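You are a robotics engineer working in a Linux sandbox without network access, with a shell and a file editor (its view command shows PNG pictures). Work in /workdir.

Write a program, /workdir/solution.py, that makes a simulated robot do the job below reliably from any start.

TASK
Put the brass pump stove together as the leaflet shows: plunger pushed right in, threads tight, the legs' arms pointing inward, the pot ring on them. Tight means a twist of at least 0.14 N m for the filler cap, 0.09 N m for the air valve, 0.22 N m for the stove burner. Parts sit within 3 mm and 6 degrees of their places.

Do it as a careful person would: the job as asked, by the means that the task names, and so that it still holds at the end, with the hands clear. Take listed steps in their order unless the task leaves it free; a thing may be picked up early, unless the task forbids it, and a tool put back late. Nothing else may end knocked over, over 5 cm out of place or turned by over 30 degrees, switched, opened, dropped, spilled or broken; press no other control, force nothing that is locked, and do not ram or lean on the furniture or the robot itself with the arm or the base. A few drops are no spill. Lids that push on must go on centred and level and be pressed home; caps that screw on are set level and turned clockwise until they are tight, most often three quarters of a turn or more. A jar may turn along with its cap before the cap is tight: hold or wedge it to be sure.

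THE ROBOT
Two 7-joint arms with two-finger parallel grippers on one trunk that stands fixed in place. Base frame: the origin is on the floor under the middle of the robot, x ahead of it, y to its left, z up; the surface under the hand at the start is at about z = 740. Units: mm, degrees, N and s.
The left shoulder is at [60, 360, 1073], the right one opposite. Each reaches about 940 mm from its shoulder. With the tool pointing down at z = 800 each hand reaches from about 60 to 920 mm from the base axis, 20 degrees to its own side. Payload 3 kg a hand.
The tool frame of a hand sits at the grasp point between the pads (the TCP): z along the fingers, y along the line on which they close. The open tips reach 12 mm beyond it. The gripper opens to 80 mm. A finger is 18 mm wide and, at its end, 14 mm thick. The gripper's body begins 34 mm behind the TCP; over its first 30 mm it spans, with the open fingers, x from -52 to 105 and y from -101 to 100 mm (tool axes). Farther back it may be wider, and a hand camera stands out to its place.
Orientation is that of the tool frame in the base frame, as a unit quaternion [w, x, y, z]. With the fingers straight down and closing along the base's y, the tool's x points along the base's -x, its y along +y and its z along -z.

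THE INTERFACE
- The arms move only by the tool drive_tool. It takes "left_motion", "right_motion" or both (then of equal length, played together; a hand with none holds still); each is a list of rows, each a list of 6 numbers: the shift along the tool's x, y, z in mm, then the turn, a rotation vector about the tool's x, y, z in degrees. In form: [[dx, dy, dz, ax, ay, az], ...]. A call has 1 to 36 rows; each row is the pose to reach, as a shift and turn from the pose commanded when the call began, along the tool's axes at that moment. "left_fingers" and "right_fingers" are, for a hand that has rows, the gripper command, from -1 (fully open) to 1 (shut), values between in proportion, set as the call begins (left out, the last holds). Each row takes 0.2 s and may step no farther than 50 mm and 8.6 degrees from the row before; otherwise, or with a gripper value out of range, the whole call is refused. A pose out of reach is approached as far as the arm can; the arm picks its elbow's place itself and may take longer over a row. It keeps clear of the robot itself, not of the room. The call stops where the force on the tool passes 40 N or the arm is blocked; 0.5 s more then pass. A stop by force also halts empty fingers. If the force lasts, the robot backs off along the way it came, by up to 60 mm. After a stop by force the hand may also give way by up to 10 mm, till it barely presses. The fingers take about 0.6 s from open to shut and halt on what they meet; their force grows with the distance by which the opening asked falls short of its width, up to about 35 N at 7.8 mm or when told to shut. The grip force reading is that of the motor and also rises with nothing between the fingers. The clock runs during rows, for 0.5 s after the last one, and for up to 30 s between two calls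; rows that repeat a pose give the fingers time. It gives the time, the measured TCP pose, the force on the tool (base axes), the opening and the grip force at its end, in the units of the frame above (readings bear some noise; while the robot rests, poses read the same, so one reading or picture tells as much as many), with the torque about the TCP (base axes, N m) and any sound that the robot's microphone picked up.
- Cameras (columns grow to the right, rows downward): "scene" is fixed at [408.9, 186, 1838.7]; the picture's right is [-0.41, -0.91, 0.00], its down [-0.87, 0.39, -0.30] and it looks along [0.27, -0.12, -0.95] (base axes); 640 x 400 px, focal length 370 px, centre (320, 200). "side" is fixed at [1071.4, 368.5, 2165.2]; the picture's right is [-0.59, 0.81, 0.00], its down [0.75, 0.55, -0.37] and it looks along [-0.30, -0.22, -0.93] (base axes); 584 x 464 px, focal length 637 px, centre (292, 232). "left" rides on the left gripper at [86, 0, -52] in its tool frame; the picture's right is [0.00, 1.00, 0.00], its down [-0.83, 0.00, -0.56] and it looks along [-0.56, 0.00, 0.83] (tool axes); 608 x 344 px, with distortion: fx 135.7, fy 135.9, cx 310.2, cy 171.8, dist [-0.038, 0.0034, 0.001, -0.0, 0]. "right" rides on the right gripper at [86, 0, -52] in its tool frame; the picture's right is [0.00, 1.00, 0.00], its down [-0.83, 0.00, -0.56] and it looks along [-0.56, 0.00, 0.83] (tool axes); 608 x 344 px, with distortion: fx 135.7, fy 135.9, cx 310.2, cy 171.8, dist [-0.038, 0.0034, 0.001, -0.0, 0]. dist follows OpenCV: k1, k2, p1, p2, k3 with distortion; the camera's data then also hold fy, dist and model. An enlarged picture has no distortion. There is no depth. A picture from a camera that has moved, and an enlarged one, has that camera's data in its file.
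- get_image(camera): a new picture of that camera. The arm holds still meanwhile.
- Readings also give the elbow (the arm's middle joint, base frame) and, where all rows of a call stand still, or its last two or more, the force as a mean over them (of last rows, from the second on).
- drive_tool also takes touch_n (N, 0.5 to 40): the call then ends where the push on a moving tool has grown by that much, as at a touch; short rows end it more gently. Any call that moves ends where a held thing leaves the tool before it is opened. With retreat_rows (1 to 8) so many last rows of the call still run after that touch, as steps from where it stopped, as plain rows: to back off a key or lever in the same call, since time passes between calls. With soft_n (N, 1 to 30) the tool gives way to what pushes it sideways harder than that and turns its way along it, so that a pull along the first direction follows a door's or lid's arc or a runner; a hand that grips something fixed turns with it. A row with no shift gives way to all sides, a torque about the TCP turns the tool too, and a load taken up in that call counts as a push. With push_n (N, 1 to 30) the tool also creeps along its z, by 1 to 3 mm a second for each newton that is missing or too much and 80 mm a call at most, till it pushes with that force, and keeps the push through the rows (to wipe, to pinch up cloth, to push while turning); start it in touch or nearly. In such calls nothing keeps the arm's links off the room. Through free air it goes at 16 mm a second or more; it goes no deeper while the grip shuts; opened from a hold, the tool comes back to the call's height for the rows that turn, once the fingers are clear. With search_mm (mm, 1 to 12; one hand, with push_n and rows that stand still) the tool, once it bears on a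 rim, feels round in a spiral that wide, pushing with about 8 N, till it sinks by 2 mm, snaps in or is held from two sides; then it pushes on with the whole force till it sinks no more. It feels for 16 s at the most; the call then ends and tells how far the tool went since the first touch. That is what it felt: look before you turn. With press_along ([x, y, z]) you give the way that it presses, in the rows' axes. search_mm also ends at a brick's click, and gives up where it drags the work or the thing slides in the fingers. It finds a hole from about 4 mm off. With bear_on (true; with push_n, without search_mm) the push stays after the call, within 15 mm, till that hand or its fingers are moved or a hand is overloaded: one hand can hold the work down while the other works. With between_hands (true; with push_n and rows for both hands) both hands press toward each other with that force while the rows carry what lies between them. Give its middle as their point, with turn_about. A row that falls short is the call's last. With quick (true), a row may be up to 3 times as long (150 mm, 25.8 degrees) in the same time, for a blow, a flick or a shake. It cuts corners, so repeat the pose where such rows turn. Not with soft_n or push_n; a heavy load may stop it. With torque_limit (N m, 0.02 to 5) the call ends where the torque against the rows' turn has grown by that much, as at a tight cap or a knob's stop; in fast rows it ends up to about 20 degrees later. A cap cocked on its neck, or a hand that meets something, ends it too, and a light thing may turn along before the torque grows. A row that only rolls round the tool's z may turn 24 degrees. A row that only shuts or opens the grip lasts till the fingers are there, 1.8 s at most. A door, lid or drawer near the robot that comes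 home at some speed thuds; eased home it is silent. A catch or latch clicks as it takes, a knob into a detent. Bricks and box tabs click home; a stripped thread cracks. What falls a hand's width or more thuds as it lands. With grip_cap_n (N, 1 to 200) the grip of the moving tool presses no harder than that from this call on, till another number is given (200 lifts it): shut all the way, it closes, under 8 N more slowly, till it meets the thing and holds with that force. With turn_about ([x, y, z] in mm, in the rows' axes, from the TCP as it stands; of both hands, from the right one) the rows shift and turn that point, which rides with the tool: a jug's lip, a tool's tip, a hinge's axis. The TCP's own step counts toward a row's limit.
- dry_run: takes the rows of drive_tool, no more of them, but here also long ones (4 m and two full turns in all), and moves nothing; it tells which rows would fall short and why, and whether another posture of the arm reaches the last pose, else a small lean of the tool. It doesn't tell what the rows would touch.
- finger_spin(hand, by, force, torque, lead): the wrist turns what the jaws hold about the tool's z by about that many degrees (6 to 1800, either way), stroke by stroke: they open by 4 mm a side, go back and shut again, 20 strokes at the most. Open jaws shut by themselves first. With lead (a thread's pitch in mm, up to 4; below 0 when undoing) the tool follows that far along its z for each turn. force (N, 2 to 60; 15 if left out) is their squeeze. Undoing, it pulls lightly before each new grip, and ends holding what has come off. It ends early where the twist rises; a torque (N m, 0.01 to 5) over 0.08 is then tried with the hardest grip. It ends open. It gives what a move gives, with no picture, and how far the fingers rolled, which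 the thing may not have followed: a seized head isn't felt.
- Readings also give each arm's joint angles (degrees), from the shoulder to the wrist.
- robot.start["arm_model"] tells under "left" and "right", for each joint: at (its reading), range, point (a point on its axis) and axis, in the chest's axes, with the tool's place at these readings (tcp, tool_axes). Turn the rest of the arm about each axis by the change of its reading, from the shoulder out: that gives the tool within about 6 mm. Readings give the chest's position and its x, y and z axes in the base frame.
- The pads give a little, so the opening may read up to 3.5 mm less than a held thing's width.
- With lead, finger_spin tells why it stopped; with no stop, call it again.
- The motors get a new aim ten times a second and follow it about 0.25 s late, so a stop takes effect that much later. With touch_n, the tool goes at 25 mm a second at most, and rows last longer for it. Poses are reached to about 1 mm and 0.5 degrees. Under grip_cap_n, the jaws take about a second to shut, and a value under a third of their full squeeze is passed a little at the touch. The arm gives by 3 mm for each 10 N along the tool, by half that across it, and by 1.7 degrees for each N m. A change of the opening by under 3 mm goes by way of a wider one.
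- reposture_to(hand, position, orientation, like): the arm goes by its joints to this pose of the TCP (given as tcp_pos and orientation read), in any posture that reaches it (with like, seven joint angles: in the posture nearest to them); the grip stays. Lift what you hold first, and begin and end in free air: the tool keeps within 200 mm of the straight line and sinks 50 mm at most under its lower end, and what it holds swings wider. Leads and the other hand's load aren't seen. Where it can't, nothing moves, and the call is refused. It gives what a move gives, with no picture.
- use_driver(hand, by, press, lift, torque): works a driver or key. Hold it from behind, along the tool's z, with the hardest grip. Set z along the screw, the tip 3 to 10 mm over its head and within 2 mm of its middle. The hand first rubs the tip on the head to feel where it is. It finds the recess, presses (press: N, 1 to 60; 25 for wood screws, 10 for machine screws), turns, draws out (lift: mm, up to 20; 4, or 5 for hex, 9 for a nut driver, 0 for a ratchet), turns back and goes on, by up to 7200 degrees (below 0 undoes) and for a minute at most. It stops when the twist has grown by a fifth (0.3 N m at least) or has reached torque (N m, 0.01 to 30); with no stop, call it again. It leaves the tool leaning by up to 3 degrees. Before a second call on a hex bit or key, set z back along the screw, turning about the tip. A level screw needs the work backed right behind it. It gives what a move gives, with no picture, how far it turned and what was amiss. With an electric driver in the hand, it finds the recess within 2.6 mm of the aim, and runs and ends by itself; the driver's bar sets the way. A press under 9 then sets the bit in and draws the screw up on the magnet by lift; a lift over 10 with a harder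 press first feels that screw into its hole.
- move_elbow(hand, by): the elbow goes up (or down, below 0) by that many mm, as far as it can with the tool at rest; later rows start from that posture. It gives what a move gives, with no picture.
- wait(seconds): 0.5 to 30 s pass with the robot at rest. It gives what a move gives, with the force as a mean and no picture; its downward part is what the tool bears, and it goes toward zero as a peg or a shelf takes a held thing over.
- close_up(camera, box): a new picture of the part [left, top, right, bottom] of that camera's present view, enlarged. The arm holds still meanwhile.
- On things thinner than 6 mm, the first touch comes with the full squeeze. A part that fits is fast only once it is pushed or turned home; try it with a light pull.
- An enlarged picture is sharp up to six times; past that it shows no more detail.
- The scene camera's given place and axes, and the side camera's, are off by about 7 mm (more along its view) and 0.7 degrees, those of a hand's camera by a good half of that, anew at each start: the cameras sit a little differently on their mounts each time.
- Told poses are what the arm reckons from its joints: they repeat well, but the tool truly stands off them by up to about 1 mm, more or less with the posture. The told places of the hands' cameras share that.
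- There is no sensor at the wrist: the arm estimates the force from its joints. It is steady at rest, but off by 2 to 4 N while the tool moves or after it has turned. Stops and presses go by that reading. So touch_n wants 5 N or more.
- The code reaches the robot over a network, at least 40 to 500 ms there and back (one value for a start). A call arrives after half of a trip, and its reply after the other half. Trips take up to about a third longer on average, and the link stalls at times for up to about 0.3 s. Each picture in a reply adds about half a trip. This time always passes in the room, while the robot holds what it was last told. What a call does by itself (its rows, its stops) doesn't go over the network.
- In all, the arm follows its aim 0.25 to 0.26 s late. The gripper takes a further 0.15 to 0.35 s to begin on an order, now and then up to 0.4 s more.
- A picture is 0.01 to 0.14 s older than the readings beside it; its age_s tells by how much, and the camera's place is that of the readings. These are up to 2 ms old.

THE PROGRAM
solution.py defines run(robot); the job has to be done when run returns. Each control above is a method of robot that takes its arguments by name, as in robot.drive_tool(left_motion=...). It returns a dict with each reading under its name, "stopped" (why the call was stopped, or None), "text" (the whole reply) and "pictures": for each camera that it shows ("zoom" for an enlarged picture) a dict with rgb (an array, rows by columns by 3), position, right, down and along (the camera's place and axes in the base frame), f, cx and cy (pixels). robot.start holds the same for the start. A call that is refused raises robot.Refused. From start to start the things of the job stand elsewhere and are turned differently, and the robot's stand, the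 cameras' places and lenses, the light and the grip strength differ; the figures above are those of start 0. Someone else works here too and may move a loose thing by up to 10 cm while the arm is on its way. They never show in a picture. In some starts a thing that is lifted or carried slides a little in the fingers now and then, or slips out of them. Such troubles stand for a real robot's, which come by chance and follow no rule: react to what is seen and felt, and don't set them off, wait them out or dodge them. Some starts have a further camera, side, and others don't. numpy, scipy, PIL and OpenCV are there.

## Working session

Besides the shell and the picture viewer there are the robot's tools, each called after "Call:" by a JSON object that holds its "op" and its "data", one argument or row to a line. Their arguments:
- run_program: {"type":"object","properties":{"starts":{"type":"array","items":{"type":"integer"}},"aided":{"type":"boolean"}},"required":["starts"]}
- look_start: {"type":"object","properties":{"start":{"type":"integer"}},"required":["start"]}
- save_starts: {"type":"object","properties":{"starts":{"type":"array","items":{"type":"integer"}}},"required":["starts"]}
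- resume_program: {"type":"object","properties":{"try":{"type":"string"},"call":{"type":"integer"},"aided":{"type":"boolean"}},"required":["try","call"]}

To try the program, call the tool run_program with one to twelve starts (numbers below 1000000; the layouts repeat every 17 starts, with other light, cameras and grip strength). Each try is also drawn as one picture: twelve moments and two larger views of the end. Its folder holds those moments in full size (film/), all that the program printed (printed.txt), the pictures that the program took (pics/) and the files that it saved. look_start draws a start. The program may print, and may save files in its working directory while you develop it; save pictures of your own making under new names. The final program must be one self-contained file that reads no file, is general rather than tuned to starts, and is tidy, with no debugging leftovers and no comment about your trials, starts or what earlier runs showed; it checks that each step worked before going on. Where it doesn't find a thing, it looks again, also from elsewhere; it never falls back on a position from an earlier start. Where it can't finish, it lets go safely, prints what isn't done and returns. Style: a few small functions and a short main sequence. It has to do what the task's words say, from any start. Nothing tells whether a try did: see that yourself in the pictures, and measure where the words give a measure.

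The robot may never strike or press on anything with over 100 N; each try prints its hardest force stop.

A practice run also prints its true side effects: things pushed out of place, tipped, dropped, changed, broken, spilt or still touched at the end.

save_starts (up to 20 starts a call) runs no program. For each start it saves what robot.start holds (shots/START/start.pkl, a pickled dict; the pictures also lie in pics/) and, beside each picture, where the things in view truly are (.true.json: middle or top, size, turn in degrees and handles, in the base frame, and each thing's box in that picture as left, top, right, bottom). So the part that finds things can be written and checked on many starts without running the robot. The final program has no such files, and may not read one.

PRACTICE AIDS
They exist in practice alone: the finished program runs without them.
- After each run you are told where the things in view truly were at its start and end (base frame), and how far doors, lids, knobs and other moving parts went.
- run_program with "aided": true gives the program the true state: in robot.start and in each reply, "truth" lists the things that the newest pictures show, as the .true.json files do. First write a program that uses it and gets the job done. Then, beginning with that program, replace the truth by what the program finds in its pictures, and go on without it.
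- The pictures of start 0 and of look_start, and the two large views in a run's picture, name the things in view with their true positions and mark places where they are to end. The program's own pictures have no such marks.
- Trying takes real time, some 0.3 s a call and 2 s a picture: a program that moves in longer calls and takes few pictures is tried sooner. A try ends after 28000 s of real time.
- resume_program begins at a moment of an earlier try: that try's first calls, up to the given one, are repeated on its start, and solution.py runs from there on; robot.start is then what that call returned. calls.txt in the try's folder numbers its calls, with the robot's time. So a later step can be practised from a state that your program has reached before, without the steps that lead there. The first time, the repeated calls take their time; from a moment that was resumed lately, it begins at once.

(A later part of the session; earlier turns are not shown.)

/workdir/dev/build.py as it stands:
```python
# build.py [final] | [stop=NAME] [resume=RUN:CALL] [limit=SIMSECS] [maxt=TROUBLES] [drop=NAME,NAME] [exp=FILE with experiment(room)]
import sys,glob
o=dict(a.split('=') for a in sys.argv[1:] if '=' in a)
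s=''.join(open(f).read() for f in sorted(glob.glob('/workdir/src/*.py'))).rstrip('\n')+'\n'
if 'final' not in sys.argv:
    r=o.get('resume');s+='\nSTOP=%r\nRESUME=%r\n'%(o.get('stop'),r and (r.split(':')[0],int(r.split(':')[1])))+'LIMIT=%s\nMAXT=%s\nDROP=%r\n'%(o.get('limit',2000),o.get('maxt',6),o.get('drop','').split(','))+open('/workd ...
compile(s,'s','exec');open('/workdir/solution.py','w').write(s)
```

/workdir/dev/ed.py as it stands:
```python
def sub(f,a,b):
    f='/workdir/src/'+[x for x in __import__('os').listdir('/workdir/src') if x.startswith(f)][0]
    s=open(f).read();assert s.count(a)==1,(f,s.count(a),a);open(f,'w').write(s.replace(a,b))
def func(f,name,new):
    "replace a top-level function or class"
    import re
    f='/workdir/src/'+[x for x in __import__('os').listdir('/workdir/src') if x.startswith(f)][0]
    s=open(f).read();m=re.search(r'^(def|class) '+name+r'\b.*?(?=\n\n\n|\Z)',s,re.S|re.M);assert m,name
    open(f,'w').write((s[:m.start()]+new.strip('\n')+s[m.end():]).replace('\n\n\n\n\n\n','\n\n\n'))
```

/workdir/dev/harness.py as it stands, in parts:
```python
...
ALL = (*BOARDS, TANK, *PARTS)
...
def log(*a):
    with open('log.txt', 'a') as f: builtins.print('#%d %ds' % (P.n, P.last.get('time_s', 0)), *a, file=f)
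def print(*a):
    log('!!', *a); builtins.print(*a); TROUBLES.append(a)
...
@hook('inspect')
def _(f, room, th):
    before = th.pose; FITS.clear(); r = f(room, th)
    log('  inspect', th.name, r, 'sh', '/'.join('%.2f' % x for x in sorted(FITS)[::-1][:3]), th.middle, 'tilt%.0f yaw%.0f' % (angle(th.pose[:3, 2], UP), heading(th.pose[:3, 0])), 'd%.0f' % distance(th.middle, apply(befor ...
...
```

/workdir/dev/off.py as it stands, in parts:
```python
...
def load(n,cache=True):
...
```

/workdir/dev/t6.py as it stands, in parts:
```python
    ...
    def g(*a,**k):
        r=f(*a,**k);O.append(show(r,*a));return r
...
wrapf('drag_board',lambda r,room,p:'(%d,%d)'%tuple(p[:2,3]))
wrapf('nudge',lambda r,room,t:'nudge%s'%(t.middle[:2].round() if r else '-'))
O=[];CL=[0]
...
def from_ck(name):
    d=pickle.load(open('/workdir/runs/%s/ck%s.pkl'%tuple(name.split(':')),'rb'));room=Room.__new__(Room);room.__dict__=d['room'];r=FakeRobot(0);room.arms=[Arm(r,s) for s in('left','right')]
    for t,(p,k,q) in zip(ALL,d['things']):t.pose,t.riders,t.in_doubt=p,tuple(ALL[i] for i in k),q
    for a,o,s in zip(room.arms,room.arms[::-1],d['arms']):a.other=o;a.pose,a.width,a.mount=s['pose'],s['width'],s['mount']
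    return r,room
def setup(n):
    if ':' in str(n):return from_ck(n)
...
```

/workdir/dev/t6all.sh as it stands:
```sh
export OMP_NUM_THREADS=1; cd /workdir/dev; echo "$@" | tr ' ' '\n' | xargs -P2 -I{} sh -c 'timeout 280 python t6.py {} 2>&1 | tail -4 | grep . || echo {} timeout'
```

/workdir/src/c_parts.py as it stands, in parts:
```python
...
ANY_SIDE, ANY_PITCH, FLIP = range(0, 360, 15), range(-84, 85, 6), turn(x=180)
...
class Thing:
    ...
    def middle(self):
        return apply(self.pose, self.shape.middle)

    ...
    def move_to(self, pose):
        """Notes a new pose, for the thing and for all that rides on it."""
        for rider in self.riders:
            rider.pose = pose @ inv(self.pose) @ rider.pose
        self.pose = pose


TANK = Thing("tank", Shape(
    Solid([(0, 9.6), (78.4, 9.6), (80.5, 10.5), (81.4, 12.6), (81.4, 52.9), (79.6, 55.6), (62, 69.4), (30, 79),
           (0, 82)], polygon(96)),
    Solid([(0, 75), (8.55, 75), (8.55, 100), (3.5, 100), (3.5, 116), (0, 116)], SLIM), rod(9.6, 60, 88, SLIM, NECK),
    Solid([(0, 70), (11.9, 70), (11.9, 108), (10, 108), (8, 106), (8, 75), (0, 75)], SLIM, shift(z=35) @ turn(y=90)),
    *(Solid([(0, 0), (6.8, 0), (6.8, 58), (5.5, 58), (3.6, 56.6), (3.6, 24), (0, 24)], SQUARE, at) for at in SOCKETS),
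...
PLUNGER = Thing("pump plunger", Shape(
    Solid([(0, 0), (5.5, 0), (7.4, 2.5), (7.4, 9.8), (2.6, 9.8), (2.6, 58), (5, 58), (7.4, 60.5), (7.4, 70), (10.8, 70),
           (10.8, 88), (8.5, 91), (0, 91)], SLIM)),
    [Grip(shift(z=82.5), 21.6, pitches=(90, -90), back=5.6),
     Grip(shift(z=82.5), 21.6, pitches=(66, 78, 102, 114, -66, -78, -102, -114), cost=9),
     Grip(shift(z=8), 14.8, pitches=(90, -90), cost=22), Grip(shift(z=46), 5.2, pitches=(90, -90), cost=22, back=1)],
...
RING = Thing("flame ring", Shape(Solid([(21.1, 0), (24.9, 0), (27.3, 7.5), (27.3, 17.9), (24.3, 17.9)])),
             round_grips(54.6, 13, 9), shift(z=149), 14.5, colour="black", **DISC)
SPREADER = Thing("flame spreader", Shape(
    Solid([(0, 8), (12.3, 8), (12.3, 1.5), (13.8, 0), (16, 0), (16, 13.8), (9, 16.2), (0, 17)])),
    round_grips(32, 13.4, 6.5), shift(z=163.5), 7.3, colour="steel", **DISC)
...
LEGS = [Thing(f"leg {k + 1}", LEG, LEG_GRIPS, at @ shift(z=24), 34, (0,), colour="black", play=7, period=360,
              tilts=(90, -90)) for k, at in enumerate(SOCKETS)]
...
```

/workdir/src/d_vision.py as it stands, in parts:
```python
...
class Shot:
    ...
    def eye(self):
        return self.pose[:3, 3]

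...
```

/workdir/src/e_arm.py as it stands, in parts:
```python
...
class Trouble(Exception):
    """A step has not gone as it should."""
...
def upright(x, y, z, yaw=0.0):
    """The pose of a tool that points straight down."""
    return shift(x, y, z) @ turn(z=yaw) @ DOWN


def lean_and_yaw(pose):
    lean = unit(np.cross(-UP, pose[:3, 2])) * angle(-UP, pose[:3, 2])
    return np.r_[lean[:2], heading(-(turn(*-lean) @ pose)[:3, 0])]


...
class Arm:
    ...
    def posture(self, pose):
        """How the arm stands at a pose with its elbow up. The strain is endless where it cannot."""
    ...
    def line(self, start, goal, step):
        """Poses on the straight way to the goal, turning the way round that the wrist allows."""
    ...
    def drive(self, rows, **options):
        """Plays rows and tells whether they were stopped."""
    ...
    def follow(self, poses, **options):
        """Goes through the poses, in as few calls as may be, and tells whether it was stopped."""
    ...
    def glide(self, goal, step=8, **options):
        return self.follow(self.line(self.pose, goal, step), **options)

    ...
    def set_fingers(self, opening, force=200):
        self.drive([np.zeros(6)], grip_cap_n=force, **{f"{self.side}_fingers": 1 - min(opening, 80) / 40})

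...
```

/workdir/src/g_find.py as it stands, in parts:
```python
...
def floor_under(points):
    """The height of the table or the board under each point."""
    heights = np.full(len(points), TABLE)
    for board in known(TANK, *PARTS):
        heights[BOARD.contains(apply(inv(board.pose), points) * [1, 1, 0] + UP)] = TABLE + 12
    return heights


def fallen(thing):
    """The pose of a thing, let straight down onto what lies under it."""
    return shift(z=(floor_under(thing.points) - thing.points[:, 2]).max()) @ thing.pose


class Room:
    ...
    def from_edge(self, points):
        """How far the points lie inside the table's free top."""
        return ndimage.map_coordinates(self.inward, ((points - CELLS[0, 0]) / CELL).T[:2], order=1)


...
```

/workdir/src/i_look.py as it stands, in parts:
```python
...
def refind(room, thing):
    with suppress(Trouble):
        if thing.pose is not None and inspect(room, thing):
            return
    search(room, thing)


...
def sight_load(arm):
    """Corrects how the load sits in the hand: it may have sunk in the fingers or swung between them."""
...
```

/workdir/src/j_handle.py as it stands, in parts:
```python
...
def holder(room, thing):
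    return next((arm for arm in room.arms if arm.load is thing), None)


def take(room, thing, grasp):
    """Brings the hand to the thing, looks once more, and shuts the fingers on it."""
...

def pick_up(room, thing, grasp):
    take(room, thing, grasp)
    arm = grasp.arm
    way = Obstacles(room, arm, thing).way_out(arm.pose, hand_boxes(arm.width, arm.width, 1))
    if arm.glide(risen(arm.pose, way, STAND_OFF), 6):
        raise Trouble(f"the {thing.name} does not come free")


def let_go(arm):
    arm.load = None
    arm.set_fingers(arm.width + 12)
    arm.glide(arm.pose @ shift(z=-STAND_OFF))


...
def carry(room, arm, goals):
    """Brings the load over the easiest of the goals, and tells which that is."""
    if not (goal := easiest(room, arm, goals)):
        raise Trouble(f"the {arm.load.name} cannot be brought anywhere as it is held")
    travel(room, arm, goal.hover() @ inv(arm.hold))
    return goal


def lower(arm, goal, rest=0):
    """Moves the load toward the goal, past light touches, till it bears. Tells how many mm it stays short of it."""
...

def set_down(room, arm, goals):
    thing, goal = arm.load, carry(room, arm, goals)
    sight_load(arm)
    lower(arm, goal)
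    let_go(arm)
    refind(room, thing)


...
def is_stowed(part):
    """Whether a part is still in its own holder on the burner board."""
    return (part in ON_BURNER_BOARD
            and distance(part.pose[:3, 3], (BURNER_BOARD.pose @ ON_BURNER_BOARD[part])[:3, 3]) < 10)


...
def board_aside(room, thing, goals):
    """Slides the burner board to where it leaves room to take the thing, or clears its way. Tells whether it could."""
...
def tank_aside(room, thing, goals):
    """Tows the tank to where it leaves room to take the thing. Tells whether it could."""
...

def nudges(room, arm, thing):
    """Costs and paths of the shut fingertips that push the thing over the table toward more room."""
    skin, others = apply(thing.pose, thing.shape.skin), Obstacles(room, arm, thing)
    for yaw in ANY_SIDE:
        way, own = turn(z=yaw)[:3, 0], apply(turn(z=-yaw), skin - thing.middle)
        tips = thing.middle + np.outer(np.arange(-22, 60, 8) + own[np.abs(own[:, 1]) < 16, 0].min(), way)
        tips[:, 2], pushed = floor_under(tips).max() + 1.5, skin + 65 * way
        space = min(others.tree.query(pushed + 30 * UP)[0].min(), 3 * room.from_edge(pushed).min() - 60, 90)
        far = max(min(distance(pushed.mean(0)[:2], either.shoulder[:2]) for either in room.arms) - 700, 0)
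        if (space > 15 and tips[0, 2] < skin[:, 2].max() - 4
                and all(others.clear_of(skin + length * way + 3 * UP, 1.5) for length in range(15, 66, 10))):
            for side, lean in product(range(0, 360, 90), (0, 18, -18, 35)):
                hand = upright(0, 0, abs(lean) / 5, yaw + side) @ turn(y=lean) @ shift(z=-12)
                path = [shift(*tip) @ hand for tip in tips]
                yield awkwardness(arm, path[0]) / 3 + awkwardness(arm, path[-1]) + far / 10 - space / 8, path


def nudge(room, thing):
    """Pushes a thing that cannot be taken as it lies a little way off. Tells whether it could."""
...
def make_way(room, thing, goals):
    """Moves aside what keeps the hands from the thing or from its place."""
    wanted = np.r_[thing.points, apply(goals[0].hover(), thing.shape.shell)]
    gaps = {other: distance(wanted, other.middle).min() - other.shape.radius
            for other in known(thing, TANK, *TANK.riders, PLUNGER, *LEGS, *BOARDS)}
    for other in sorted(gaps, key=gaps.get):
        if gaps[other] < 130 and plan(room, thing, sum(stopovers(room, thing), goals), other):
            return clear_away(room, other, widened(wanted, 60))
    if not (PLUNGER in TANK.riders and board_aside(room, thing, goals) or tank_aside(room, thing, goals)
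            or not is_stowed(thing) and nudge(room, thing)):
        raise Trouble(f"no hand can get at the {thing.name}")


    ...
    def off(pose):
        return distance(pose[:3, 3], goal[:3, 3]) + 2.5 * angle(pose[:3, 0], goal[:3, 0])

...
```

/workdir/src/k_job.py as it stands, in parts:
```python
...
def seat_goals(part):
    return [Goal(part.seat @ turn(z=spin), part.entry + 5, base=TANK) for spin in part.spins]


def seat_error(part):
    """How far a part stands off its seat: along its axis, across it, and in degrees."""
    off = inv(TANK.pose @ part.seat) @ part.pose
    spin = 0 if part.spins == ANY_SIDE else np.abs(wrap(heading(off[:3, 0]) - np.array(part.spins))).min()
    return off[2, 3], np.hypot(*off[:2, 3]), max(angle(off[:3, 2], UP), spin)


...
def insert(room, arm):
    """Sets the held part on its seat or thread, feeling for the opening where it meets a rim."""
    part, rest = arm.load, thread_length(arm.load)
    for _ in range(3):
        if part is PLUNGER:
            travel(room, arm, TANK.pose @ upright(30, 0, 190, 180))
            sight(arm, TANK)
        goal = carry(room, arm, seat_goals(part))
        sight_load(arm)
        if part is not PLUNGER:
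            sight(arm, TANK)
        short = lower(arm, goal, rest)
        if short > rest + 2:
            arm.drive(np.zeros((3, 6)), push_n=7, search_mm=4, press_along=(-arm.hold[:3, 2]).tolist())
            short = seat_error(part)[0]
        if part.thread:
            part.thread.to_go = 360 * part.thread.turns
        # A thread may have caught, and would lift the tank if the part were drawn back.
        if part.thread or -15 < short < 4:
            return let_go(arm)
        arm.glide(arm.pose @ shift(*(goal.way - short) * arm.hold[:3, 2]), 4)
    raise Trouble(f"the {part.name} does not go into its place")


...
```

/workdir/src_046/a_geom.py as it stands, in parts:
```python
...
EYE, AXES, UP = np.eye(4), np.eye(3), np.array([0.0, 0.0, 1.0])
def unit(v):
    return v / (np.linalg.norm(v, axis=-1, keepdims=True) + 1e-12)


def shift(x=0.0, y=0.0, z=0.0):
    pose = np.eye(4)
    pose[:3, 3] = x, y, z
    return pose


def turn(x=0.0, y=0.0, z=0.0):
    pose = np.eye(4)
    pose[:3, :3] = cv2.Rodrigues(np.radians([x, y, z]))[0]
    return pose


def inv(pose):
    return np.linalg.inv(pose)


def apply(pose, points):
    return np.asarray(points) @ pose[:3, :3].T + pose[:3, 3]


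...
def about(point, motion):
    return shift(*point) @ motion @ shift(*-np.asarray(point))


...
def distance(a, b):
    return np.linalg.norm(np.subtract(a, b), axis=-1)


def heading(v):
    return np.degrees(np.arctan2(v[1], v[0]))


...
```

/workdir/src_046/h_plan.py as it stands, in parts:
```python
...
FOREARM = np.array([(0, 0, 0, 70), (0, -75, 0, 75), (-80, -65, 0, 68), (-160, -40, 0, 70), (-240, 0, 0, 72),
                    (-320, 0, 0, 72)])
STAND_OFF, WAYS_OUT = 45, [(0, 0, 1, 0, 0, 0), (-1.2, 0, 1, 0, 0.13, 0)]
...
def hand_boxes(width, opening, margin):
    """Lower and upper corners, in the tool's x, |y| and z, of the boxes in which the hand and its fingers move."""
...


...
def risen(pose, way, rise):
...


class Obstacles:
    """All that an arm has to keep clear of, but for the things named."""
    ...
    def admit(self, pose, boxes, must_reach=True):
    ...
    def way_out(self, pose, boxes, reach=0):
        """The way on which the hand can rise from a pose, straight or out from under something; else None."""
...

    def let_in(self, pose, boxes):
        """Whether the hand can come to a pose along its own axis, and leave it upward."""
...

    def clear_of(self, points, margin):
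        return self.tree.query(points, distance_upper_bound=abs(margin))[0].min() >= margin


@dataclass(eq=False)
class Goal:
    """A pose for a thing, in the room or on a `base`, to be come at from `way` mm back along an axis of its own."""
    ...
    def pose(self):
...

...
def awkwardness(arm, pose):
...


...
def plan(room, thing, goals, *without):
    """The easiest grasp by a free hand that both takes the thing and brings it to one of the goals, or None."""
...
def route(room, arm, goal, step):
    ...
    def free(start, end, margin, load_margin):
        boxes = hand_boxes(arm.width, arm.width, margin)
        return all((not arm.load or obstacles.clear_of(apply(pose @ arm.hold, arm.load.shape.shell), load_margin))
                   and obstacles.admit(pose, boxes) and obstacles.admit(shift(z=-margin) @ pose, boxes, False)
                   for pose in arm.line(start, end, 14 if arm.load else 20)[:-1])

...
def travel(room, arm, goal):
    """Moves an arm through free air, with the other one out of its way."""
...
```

View /workdir/runs/047_start134/film.png

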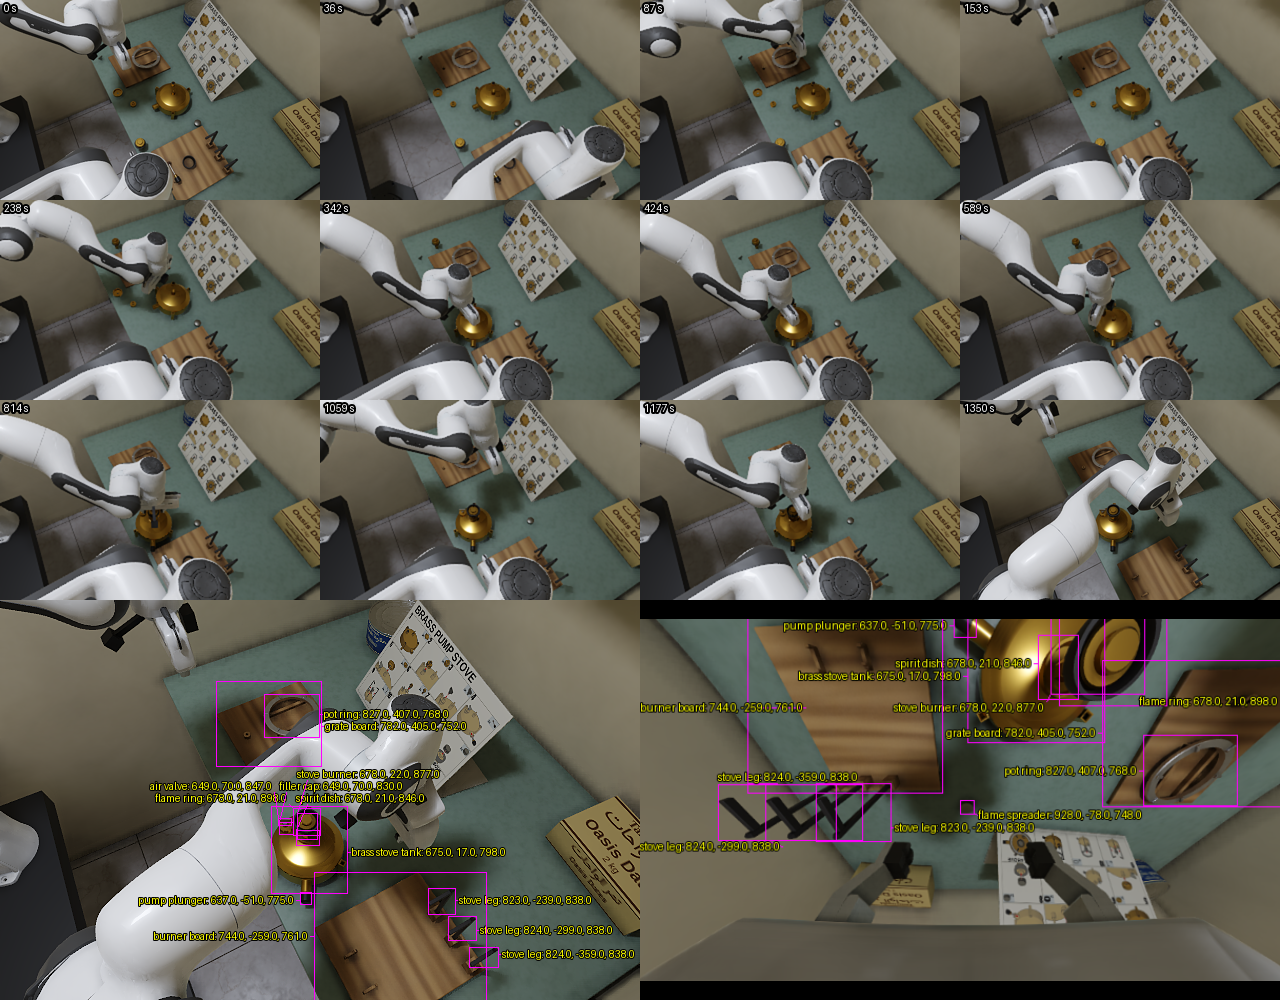

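```bash
cd /workdir; cp -r src src_047; cd dev; python - <<'EOF'
from ed import *
sub('h','''    def clear_of(self, points, margin):
        return self.tree.query(points, distance_upper_bound=abs(margin))[0].min() >= margin
''','''    def clear_of(self, points, margin):
        return self.tree.query(points, distance_upper_bound=abs(margin))[0].min() >= margin

    def admit_load(self, pose, margin):
        return not self.arm.load or self.clear_of(apply(pose @ self.arm.hold, self.arm.load.shape.shell), margin)
''')
sub('h','''        return all((not arm.load or obstacles.clear_of(apply(pose @ arm.hold, arm.load.shape.shell), load_margin))
                   and obstacles.admit(pose, boxes) and obstacles.admit(shift(z=-margin) @ pose, boxes, False)
''','''        return all(obstacles.admit_load(pose, load_margin) and obstacles.admit(pose, boxes)
                   and obstacles.admit(shift(z=-margin) @ pose, boxes, False)
''')
sub('j','''def set_down(room, arm, goals):''','''def feel_in(arm, goal, rest=0):
    """Lowers the load into an opening, feeling for that where it meets a rim. Tells how many mm it stays short."""
    if lower(arm, goal, rest) > rest + 2:
        arm.drive(np.zeros((3, 6)), push_n=7, search_mm=4, press_along=(-arm.hold[:3, 2]).tolist())
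    return (inv(goal.pose) @ arm.load.pose)[2, 3]


def set_down(room, arm, goals):''')
sub('k','''        short = lower(arm, goal, rest)
        if short > rest + 2:
            arm.drive(np.zeros((3, 6)), push_n=7, search_mm=4, press_along=(-arm.hold[:3, 2]).tolist())
            short = seat_error(part)[0]
''','''        short = feel_in(arm, goal, rest)
''')
sub('k','''"""Sets the held part on its seat or thread, feeling for the opening where it meets a rim."""''','''"""Sets the held part on its seat or thread, and lets go."""''')
func('j','nudges','''def nudges(room, arm, thing):
    """Costs and paths on which the shut fingertips, or the foot of a held leg, push the thing to a better place."""
    skin, others = apply(thing.pose, thing.shape.skin), Obstacles(room, arm, arm.load, thing)
    to_tool = shift(*-arm.hold[:3, 3]) if arm.load else shift(z=-12)
    for yaw in ANY_SIDE:
        way, own = turn(z=yaw)[:3, 0], apply(turn(z=-yaw), skin - thing.middle)
        tips = thing.middle + np.outer(np.arange(-22, 60, 8) + own[np.abs(own[:, 1]) < 16, 0].min(), way)
        tips[:, 2], pushed = floor_under(tips).max() + 1.5, skin + 65 * way
        space = min(others.tree.query(pushed + 30 * UP)[0].min(), 3 * room.from_edge(pushed).min() - 60, 90)
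        far = max(from_shoulders(room, pushed.mean(0)) - 700, 0)
        if (space > 15 and tips[0, 2] < skin[:, 2].max() - 4
                and all(others.clear_of(skin + length * way + 3 * UP, 1.5) for length in range(15, 66, 10))):
            for side, lean in product(range(0, 360, 90), (0, 18, -18, 35)):
                hand = upright(0, 0, abs(lean) / 5, yaw + side) @ turn(y=lean) @ to_tool
                path = [shift(*tip) @ hand for tip in tips]
                yield awkwardness(arm, path[0]) / 3 + awkwardness(arm, path[-1]) + (far / 40) ** 2 - space / 8, path
''')
func('j','nudge','''def nudge(room, thing, arms):
    """Pushes a thing that cannot be taken as it lies a little way off. Tells whether it could."""
    def free(obstacles, poses):
        return all(obstacles.let_in(pose, hand_boxes(0, 0, 1.5)) and obstacles.admit_load(pose, 3) for pose in poses)

    found = [(arm, *push) for arm in arms for push in nudges(room, arm, thing)]
    everything, others = ({arm: Obstacles(room, arm, arm.load, but) for arm in arms} for but in (None, thing))
    for arm, _, path in sorted(found, key=lambda push: push[1]):
        if free(everything[arm], path[:1]) and free(others[arm], path):
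            arm.set_fingers(0)
            travel(room, arm, path[0] @ shift(z=-STAND_OFF))
            arm.follow(arm.line(arm.pose, path[0], 5) + path, touch_n=14)
            thing.move_to(arm.pose @ inv(path[1]) @ thing.pose)
            arm.glide(arm.pose @ shift(z=-STAND_OFF))
            return True
    return False


def rake(room, thing):
    """Draws a far thing nearer with the foot of a leg, and puts that back in its holder. Tells whether it could."""
    for leg in filter(is_stowed, LEGS * int(from_shoulders(room, thing.middle) > 780)):
        if grasp := plan(room, leg, [Goal(leg.pose, leg.entry)]):
            arm, taken = grasp.arm, pick_up(room, leg, grasp)
            sight_load(arm)
            stowed, moved = Goal(taken @ arm.hold, leg.entry), nudge(room, thing, [arm])
            carry(room, arm, [stowed])
            sight_load(arm)
            feel_in(arm, stowed)
            let_go(arm)
            refind(room, leg)
            return moved
    return False
''')
sub('j','''def nudges(room''','''def from_shoulders(room, point):
    return min(distance(point[:2], arm.shoulder[:2]) for arm in room.arms)


def nudges(room''')
func('j','pick_up','''def pick_up(room, thing, grasp):
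    """Takes the thing and lifts it. Tells the tool's pose before the lift."""
    take(room, thing, grasp)
    arm, taken = grasp.arm, grasp.arm.pose
    way = Obstacles(room, arm, thing).way_out(taken, hand_boxes(arm.width, arm.width, 1))
    if arm.glide(risen(taken, way, STAND_OFF), 6):
        raise Trouble(f"the {thing.name} does not come free")
    return taken
''')
sub('j','''    if not (PLUNGER in TANK.riders and board_aside(room, thing, goals) or tank_aside(room, thing, goals)
            or not is_stowed(thing) and nudge(room, thing)):
        raise Trouble(f"no hand can get at the {thing.name}")
''','''    if PLUNGER in TANK.riders and board_aside(room, thing, goals) or tank_aside(room, thing, goals):
        return
    if is_stowed(thing) or not (nudge(room, thing, room.arms) or rake(room, thing)):
        raise Trouble(f"no hand can get at the {thing.name}")
    refind(room, thing)
''')
s=open('t6.py').read()
s=s.replace("%tuple(name.split(':')),'rb'))","%tuple(name.split(':')[:2]),'rb'))").replace("    return r,room\ndef setup","""    for x in name.split(':')[2:]:
        if ',' in x:
            k,*xy=x.split(',');t=globals()[k];t.pose=shift(*map(float,xy[:2]),760)@turn(x=float((xy+[0])[2]));t.pose=fallen(t)
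        else:
            for t,p in zip(ALL,pickle.load(open('/workdir/runs/%s/s%04d.pkl'%(name.split(':')[0],int(x)),'rb'))['poses']):t.pose=p
    return r,room
def setup""").replace("lambda r,room,t:'nudge%s'%(t.middle[:2].round() if r else '-')","lambda r,room,t,a:'nudge%s%s'%(t.middle[:2].round() if r else '-',lean(a[-1]))")
open('t6.py','w').write(s)
s=open('harness.py').read()
s=s.replace("""def _(f, room, th):
    log(' nudge', th.name, th.middle); r = f(room, th); log(' nudged', r); return r""","""def _(f, room, th, arms):
    log(' nudge', th.name, th.middle); r = f(room, th, arms); log(' nudged', r, th.middle, lean_and_yaw(arms[-1].pose)); return r""")
open('harness.py','w').write(s)
EOF
ls ../runs/047_start134/ck* | tr '\n' ' '; sh t6all.sh 047_start134:405:458 047_start134:405:SPREADER,900,110 047_start134:405:SPREADER,990,-230 047_start134:405:SPREADER,920,20,180
```

```text
../runs/047_start134/ck119.pkl ../runs/047_start134/ck208.pkl ../runs/047_start134/ck275.pkl ../runs/047_start134/ck295.pkl ../runs/047_start134/ck312.pkl ../runs/047_start134/ck388.pkl ../runs/047_start134/ck405.pkl ../runs/047_start134/ck89.pkl 047_start134:405:458 cpu32 sim265 tank:L nudge- 1:R^7 nudge[859. -61.]^34>^7 spre:R^23>^23 1:R^5>^5 2:R^8>^5 3:R pot:L>
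047_start134:405:SPREADER,990,-230 cpu27 sim44 nudge- 1:R^13 nudge-^13>^13 TROUBLE no hand can get at the flame spreader
047_start134:405:SPREADER,920,20,180 cpu24 sim44 nudge- 1:R^13 nudge-^13>^13 TROUBLE no hand can get at the flame spreader
047_start134:405:SPREADER,900,110 cpu110 sim44 nudge- 1:R^13 nudge-^13>^13 TROUBLE no hand can get at the flame spreader
```

```bash
cd /workdir/dev; cat > u28.py <<'EOF'
import sys
from t6 import *
from collections import Counter
for n in sys.argv[1:]:
    r,room=setup(n);thing=globals()[n.split(':')[2].split(',')[0]]
    leg=LEGS[0];g=plan(room,leg,[Goal(leg.pose,34)]);pick_up(room,leg,g);arm=g.arm
    found=sorted(nudges(room,arm,thing),key=lambda p:p[0]);print(n,len(found),sum(np.isfinite(c) for c,_ in found),arm.hold[:3,3].round(),room.from_edge([thing.middle]))
    E,Ot=Obstacles(room,arm,leg),Obstacles(room,arm,leg,thing);b=hand_boxes(0,0,1.5)
    for c,p in found[:12]:
        print('%.1f'%c,round(heading(p[-1][:3,3]-p[0][:3,3])),lean_and_yaw(p[0]).round(),'adm',E.admit(p[0],b),'let',bool(E.let_in(p[0],b)),'load',E.admit_load(p[0],3),''.join('%d'%bool(Ot.let_in(q,b)) for q in p),''.join('%d'%bool(Ot.admit_load(q,3)) for q in p))
EOF
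OMP_NUM_THREADS=1 python u28.py 047_start134:405:SPREADER,900,110 047_start134:405:SPREADER,990,-230 047_start134:405:SPREADER,920,20,180
```

```text
047_start134:405:SPREADER,900,110 384 10 [ 33.  -0. 158.] [116.03]
7.5 -165 [   9.  -34. -165.] adm True let True load True 11110000000 11111111111
8.5 120 [  17.  -30. -150.] adm True let True load True 11110000000 11111111111
8.7 105 [   9.  -34. -165.] adm True let False load True 00000001111 11111111111
12.5 -150 [  17.  -30. -150.] adm True let True load True 11110000000 11111111111
15.7 90 [ -0. -35. 180.] adm False let False load True 00000000011 11111111111
20.0 -90 [ -0. -35. 180.] adm True let True load True 11000000000 11111111111
24.4 -75 [   9.  -34. -165.] adm True let True load True 11100000000 11111111111
33.6 -60 [  17.  -30. -150.] adm True let False load True 00000001111 11111111111
35.1 30 [  17.  -30. -150.] adm False let False load True 00000011111 11111111111
36.4 15 [   9.  -34. -165.] adm False let False load True 00000011111 11111111111
inf 0 [ 0. -0. -0.] adm False let False load True 00000000000 11111111111
inf 0 [ 0. 18. -0.] adm False let False load True 00000000000 11111111111
047_start134:405:SPREADER,990,-230 384 7 [ 33.  -0. 158.] [202.]
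22.0 150 [-17. -30. 150.] adm False let False load True 00000000000 11111111111
22.3 165 [ -9. -34. 165.] adm False let False load True 00000000000 11111111111
25.5 -105 [ -9. -34. 165.] adm False let False load True 00000000000 11111111111
30.4 -90 [ -0. -35. 180.] adm False let False load True 00000000000 11111111111
35.4 90 [ -0. -35. 180.] adm False let False load True 00000000000 11111111111
38.8 75 [ -9. -34. 165.] adm False let False load True 00000000000 11111111111
51.2 -15 [ -9. -34. 165.] adm False let False load True 00000000000 11111111111
inf 0 [ 0. -0. -0.] adm False let False load True 00000000000 11111111111
inf 0 [ 0. 18. -0.] adm False let False load True 00000000000 11111111111
inf 0 [  0. -18.  -0.] adm False let False load True 00000000000 11111111111
inf 0 [ 0. 35. -0.] adm False let False load True 00000000000 11111111111
inf 0 [ 0. -0. 90.] adm False let False load True 00000000000 11111111111
047_start134:405:SPREADER,920,20,180 320 5 [ 33.  -0. 158.] [96.]
13.7 180 [ -0. -35. 180.] adm True let True load True 11111000000 11111111111
18.2 105 [   9.  -34. -165.] adm True let True load True 11111110000 11111111111
21.2 90 [ -0. -35. 180.] adm True let False load True 00000000001 11111111111
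30.0 -90 [ -0. -35. 180.] adm True let False load True 00000000001 11111111111
34.4 -75 [   9.  -34. -165.] adm True let False load True 00001111111 11111111111
inf 45 [ 0. -0. 45.] adm False let False load True 00000000000 11111111111
inf 45 [-13.  13.  45.] adm False let False load True 00000000000 11111111111
inf 45 [ 13. -13.  45.] adm False let False load True 00000000000 11111111111
inf 45 [-25.  25.  45.] adm False let False load True 00000000000 11111111111
inf 45 [  0.   0. 135.] adm False let False load True 00000000000 11111111111
inf 45 [-13. -13. 135.] adm False let False load True 00000000000 11111111111
inf 45 [ 13.  13. 135.] adm False let False load True 00000000000 11111111111
```

```bash
cd /workdir/dev; python - <<'EOF'
from ed import *
sub('j','product(range(0, 360, 90), (0, 18, -18, 35))','product(ANY_SIDE if arm.load else range(0, 360, 90), (0, 18, -18, 26, 35))')
EOF
cat > u29.py <<'EOF'
import sys
from t6 import *
base=sys.argv[1]
r,room=setup(base);thing=SPREADER
leg=LEGS[0];g=plan(room,leg,[Goal(leg.pose,34)]);pick_up(room,leg,g);arm=g.arm;b=hand_boxes(0,0,1.5);print(base,TANK.middle.round(),[l.middle.round() for l in LEGS[1:]])
for x,y in [(900,110),(920,20),(930,-80),(960,-150),(990,-230),(930,65),(960,65),(940,-300)]:
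    thing.pose=shift(x,y,760);thing.pose=fallen(thing)
    found=[f for f in sorted(nudges(room,arm,thing),key=lambda p:p[0]) if np.isfinite(f[0])]
    E,Ot=Obstacles(room,arm,leg),Obstacles(room,arm,leg,thing);best={}
    for c,p in found:
        if E.let_in(p[0],b) and E.admit_load(p[0],3):
            k=len(list(takewhile(lambda q:Ot.admit(q,b) and Ot.admit_load(q,3),p)));gain=from_shoulders(room,thing.middle)-from_shoulders(room,thing.middle+unit(p[-1][:3,3]-p[0][:3,3])*max(8*k-25,0))
            if k==11:best.setdefault('first',round(gain))
            best['cut']=max(best.get('cut',0),round(gain))
    print((x,y),round(from_shoulders(room,thing.middle)),len(found),best,flush=True)
EOF
export OMP_NUM_THREADS=1; ls ../runs/047_start130/ck* | tr '\n' ' '; (timeout 200 python u29.py 047_start134:405 > /tmp/a.txt 2>&1 &  timeout 200 python u29.py 047_start134:208 > /tmp/b.txt 2>&1; wait); cat /tmp/a.txt /tmp/b.txt
```

```text
../runs/047_start130/ck116.pkl ../runs/047_start130/ck204.pkl ../runs/047_start130/ck287.pkl ../runs/047_start130/ck308.pkl ../runs/047_start130/ck325.pkl ../runs/047_start130/ck408.pkl ../runs/047_start130/ck424.pkl ../runs/047_start130/ck469.pkl ../runs/047_start130/ck485.pkl ../runs/047_start130/ck501.pkl ../runs/047_start130/ck518.pkl ../runs/047_start130/ck89.pkl 047_start134:405 [678.  20. 798.] [array([ 847., -241.,  838.]), array([ 847., -301.,  838.])]
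(900, 110) 876 74 {'cut': 61, 'first': 55}
(920, 20) 925 75 {'first': 62, 'cut': 63}
(930, -80) 914 125 {'first': 41, 'cut': 46}
(960, -150) 924 124 {'cut': 63, 'first': 55}
(990, -230) 939 89 {'cut': 0}
(930, 65) 919 38 {'cut': 56, 'first': 56}
(960, 65) 947 7 {'first': 62, 'cut': 62}
(940, -300) 882 191 {'cut': 0}
047_start134:208 [678.  20. 798.] [array([ 847., -241.,  838.]), array([ 847., -301.,  838.])]
(900, 110) 876 74 {'first': 63, 'cut': 63}
(920, 20) 925 75 {'first': 62, 'cut': 63}
(930, -80) 914 125 {'first': 41, 'cut': 46}
(960, -150) 924 124 {'cut': 63, 'first': 55}
(990, -230) 939 89 {'cut': 0}
(930, 65) 919 38 {'first': 62, 'cut': 63}
(960, 65) 947 7 {'first': 62, 'cut': 62}
(940, -300) 882 191 {'cut': 0}
```

```bash
cd /workdir; awk 'length>120{print FILENAME": "FNR": "$0}' src/*.py; sed -n 457,460p runs/047_start134/calls.txt | cut -c1-150; python dev/build.py resume=047_start134:458 stop="leg 2" maxt=2 limit=600
```

```text
457 1077.7 s drive_tool
458 1078.3 s close_up
459 1108.9 s drive_tool
460 1111.1 s drive_tool
```

Call:
{"op": "resume_program", "data": {
  "try": "047_start134",
  "call": 458
}}

```text
start 134: the program ran to its end; ended at 1292 s after 75 calls; force stops 0; side effects: ps ring is still touched; picture: runs/048_start134/film.png
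truly, at the start (base frame, mm): brass stove tank middle [816.0, 99.0, 798.0], turned -180.0 degrees; pump plunger middle [651.0, -206.0, 773.0], turned -180.0 degrees; spirit dish middle [601.0, 275.0, 746.0], turned 73.0 degrees; flame ring middle [730.0, -200.0, 761.0], turned -90.0 degrees; flame spreader middle [868.0, -60.0, 748.0], turned 152.0 degrees; stove leg middle [824.0, -180.0, 838.0], turned 0.0 degrees; stove leg middle [824.0, -240.0, 838.0], turned 0.0 degrees; stove leg middle [824.0, -300.0, 838.0], turned 0.0 degrees; pot ring middle [827.0, 407.0, 768.0], turned -88.0 degrees; filler cap middle [643.0, 176.0, 751.0], turned 41.0 degrees; air valve middle [604.0, 527.0, 754.0], turned 24.0 degrees; stove burner middle [582.0, -37.0, 774.0], turned 2.0 degrees; grate board middle [782.0, 405.0, 752.0], turned -88.0 degrees; burner board middle [745.0, -200.0, 761.0], turned -90.0 degrees
truly, at the end (base frame, mm): brass stove tank middle [667.0, -17.0, 798.0], turned -98.0 degrees; pump plunger middle [656.0, -95.0, 775.0], turned -8.0 degrees; spirit dish middle [669.0, -12.0, 846.0], turned 80.0 degrees; flame ring middle [668.0, -11.0, 898.0], turned -41.0 degrees; flame spreader middle [865.0, -61.0, 748.0], turned 155.0 degrees; stove leg middle [823.0, -239.0, 838.0], turned 0.0 degrees; stove leg middle [824.0, -299.0, 838.0], turned 0.0 degrees; stove leg middle [824.0, -359.0, 838.0], turned 0.0 degrees; pot ring middle [827.0, 407.0, 768.0], turned -88.0 degrees; filler cap middle [624.0, 23.0, 830.0], turned 76.0 degrees; air valve middle [624.0, 23.0, 847.0], turned -8.0 degrees; stove burner middle [668.0, -12.0, 877.0], turned 1.0 degrees; burner board middle [744.0, -259.0, 761.0], turned -90.0 degrees; stove leaflet middle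 [1115.0, 204.0, 873.0], turned -97.0 degrees; grate board middle [782.0, 405.0, 752.0], turned -88.0 degrees
Trouble: the right arm was stopped on its way.
Trouble: the right arm was stopped on its way.
Trouble: the right arm was stopped on its way.
```

```bash
cd /workdir; cut -c1-190 runs/048_start134/log.txt; tail -22 runs/048_start134/trace.txt | cut -d']' -f4- | cut -c1-120
```

```text
#458 1078s STEP place_tank tank cpu3 real0
#458 1078s  take tank left [-0.  0.  1.] at [ 46.5 -80.5  53.6] open30 cost0.3
#462 1088s    sight tank sh 0.66/0.66 d [-0.4  0.1  0. ] [ 0.  -0.   0.1] 
#464 1093s    width 13.9
#472 1112s   inspect tank True sh 0.67/0.62/0.62 [667.9 -13.1 798. ] tilt0 yaw-98 d1 
#472 1112s STEP fit_part flame spreader cpu7 real53
#472 1112s  nudge flame spreader [928.1 -79.5 748.5]
#472 1112s  nudged False [928.1 -79.5 748.5] [-0.4  0.  -0. ]
#472 1112s  take leg 1 right [-0.  -8.   0.2] at [ -0.4   0.  161.6] open23 cost0.8
#475 1139s    sight leg 1 sh 0.50/0.50 d [-0.2 -0.7  0. ] [-0.  -0.   0.2] 
#477 1144s    width 6.8
#479 1147s    sight_load leg 1 sh 0.57/0.49 d [-0.1  1.  -0.4] [0.3 0.2 0.2] 
#479 1147s  nudge flame spreader [928.1 -79.5 748.5]
#484 1168s  nudged True [858.  -60.8 748. ] [ -6.4 -24.9 165.6]
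#487 1176s    sight_load leg 1 sh 0.55/0.55 d [-0.1 -0.  -0.3] [-0.   0.5 -0. ] 
#489 1185s    lower short -0.3 [ 0.1 -9.1  0.3] F [1.0, 1.3, 2.7]
#496 1196s   inspect leg 1 True sh 0.64/0.60/0.60 [ 846.5 -240.3  838.5] tilt0 yaw0 d1 
#500 1204s   inspect flame spreader True sh 0.83/0.74/0.74 [865.1 -62.7 748.5] tilt0 yaw-0 d7 
#500 1204s  take flame spreader right [ -0.  -24.  179.9] at [-1.5  0.  16.7] open48 cost9.3
#503 1217s    stop stopped in row 12 (right hand): the arm was blocked (forearm on something o
#503 1217s !! Trouble: the right arm was stopped on its way.
#511 1234s   inspect tank True sh 0.66/0.61/0.61 [668.5 -13.4 798. ] tilt0 yaw-98 d1 
#515 1239s   inspect flame spreader True sh 0.85/0.76/0.76 [865.1 -62.7 748.5] tilt0 yaw-0 d0 
#515 1239s  take flame spreader right [ -0.  -24.  179.9] at [-1.5  0.  16.7] open48 cost9.3
#518 1254s    stop stopped in row 11 (right hand): the arm was blocked (forearm on something o
#518 1254s !! Trouble: the right arm was stopped on its way.
#526 1270s   inspect tank True sh 0.65/0.61/0.55 [668.4 -13.1 798. ] tilt0 yaw-98 d0 
#530 1277s   inspect flame spreader True sh 0.85/0.75/0.75 [864.9 -62.7 748.5] tilt0 yaw-0 d0 
#530 1277s  take flame spreader right [ -0.1 -24.  179.8] at [-1.5  0.  16.7] open48 cost9.3
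#533 1291s    stop stopped in row 11 (right hand): the arm was blocked (forearm on something o
#533 1291s !! Trouble: the right arm was stopped on its way.
#534 1291s END cpu46 real296
 [846 -63 816] [  16   66    9   59  -27   35 -142] [ 366 -259 1128]
 [828 -64 856] [  16   57    9   70  -28   34 -140] [ 354 -265 1178]
 [828 -64 856] [  16   57    9   70  -28   34 -140] [ 354 -265 1178]
 [ 759 -146  946] [ 25  38 -10  84   6  55 -17] [ 300 -263 1273]
 [ 744 -163  952] [ 27  36 -14  84  10  60  10] [ 294 -263 1279]
 [673 -12 952] [ 38  35 -11  87   8  59  25] [ 263 -219 1286]
 [732  18 985] [ 35  49 -10  58   8  74  26] [ 306 -204 1221]
 [ 802 -212  984] [ 20  45 -14  65  11  71   6] [ 330 -282 1240]
 [ 802 -212  984] [ 20  45 -14  65  11  71   6] [ 330 -282 1240]
 [837 -93 931] [  14   51    8   67  -17   45 -115] [ 345 -274 1207]
 [846 -62 816] [  16   66    8   60  -26   34 -142] [ 365 -258 1129]
 [847 -63 817] [  16   66    8   59  -26   35 -142] [ 365 -258 1128]
 [828 -63 857] [  16   57    8   70  -27   34 -140] [ 354 -264 1178]
 [828 -63 857] [  16   57    8   70  -27   34 -140] [ 354 -263 1178]
 [ 761 -143  939] [ 25  38 -10  84   6  54 -21] [ 301 -261 1270]
 [ 745 -164  952] [ 28  37 -15  84  11  60  10] [ 293 -261 1279]
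 [674 -12 952] [ 39  35 -12  86   8  60  25] [ 263 -217 1285]
 [731  18 985] [ 36  48 -11  59   9  73  26] [ 305 -203 1222]
 [ 802 -211  985] [ 21  45 -15  65  11  71   6] [ 329 -280 1239]
 [ 802 -211  985] [ 21  45 -15  65  11  71   6] [ 329 -280 1239]
 [837 -92 931] [  16   51    5   68  -15   44 -116] [ 343 -269 1209]
 [846 -63 816] [  17   66    8   60  -26   35 -142] [ 365 -257 1129]
```

View /workdir/runs/048_start134/film.png

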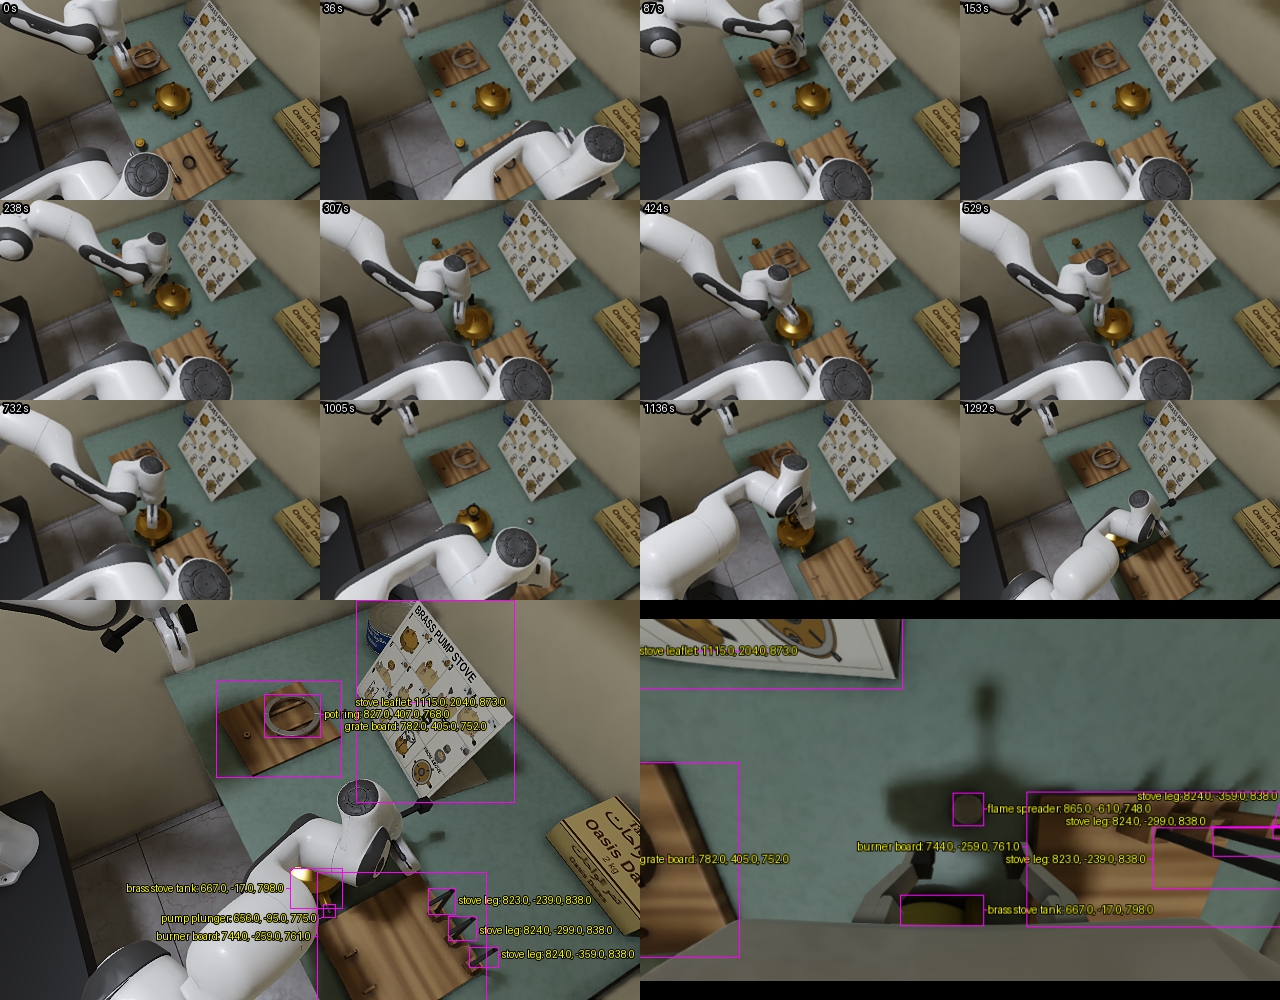

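```bash
cd /workdir/dev; cat > u30.py <<'EOF'
from t6 import *
r,room=setup('048_start134:472:500');arm=room.arms[1]
g=plan(room,SPREADER,seat_goals(SPREADER));goal=SPREADER.pose@g.at;print(goal[:3,3],lean_and_yaw(goal))
hit=goal.copy();hit[:3,3]=(846,-63,816)
def fk(q):
    M=r.start['arm_model']['right'];T=np.eye(4);out=[]
    for a,p,ax,qq in zip(M['at'],M['point'],M['axis'],q):
        out.append((apply(T,np.array(p))+r.start['chest position'],T[:3,:3]@ax));T=T@about(np.array(p),turn(*(qq-a)*np.array(ax)))
    return out,apply(T,np.array(M['tcp']))+r.start['chest position']
o,t=fk([16,66,9,59,-27,35,-142]);print(t)
for p,a in o[3:]:print(p.round(),a.round(2))
for name,P in (('hit',hit),('goal',goal)):
    F=arm.posture(P).forearm;print(name,F[:3].round(2))
    pts=apply(inv(F),apply(RING.pose,RING.shape.skin));print('ring in forearm frame',pts.mean(0).round())
    for b in FOREARM:d=distance(pts,b[:3]);print(b,round(d.min()-b[3]),pts[d.argmin()].round())
EOF
OMP_NUM_THREADS=1 python u30.py; grep -h "forearm" ../runs/0[34]*/log.txt | cut -c1-120 | wc -l; grep -l "forearm" ../runs/0[34]*/log.txt
```

```text
7
../runs/034_start11/log.txt
../runs/039_start37/log.txt
../runs/047_start124/log.txt
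../runs/048_start134/log.txtTraceback (most recent call last):
  File "/workdir/dev/u30.py", line 3, in <module>
    g=plan(room,SPREADER,seat_goals(SPREADER));goal=SPREADER.pose@g.at;print(goal[:3,3],lean_and_yaw(goal))
                                                                  ^^^^
AttributeError: 'NoneType' object has no attribute 'at'
```

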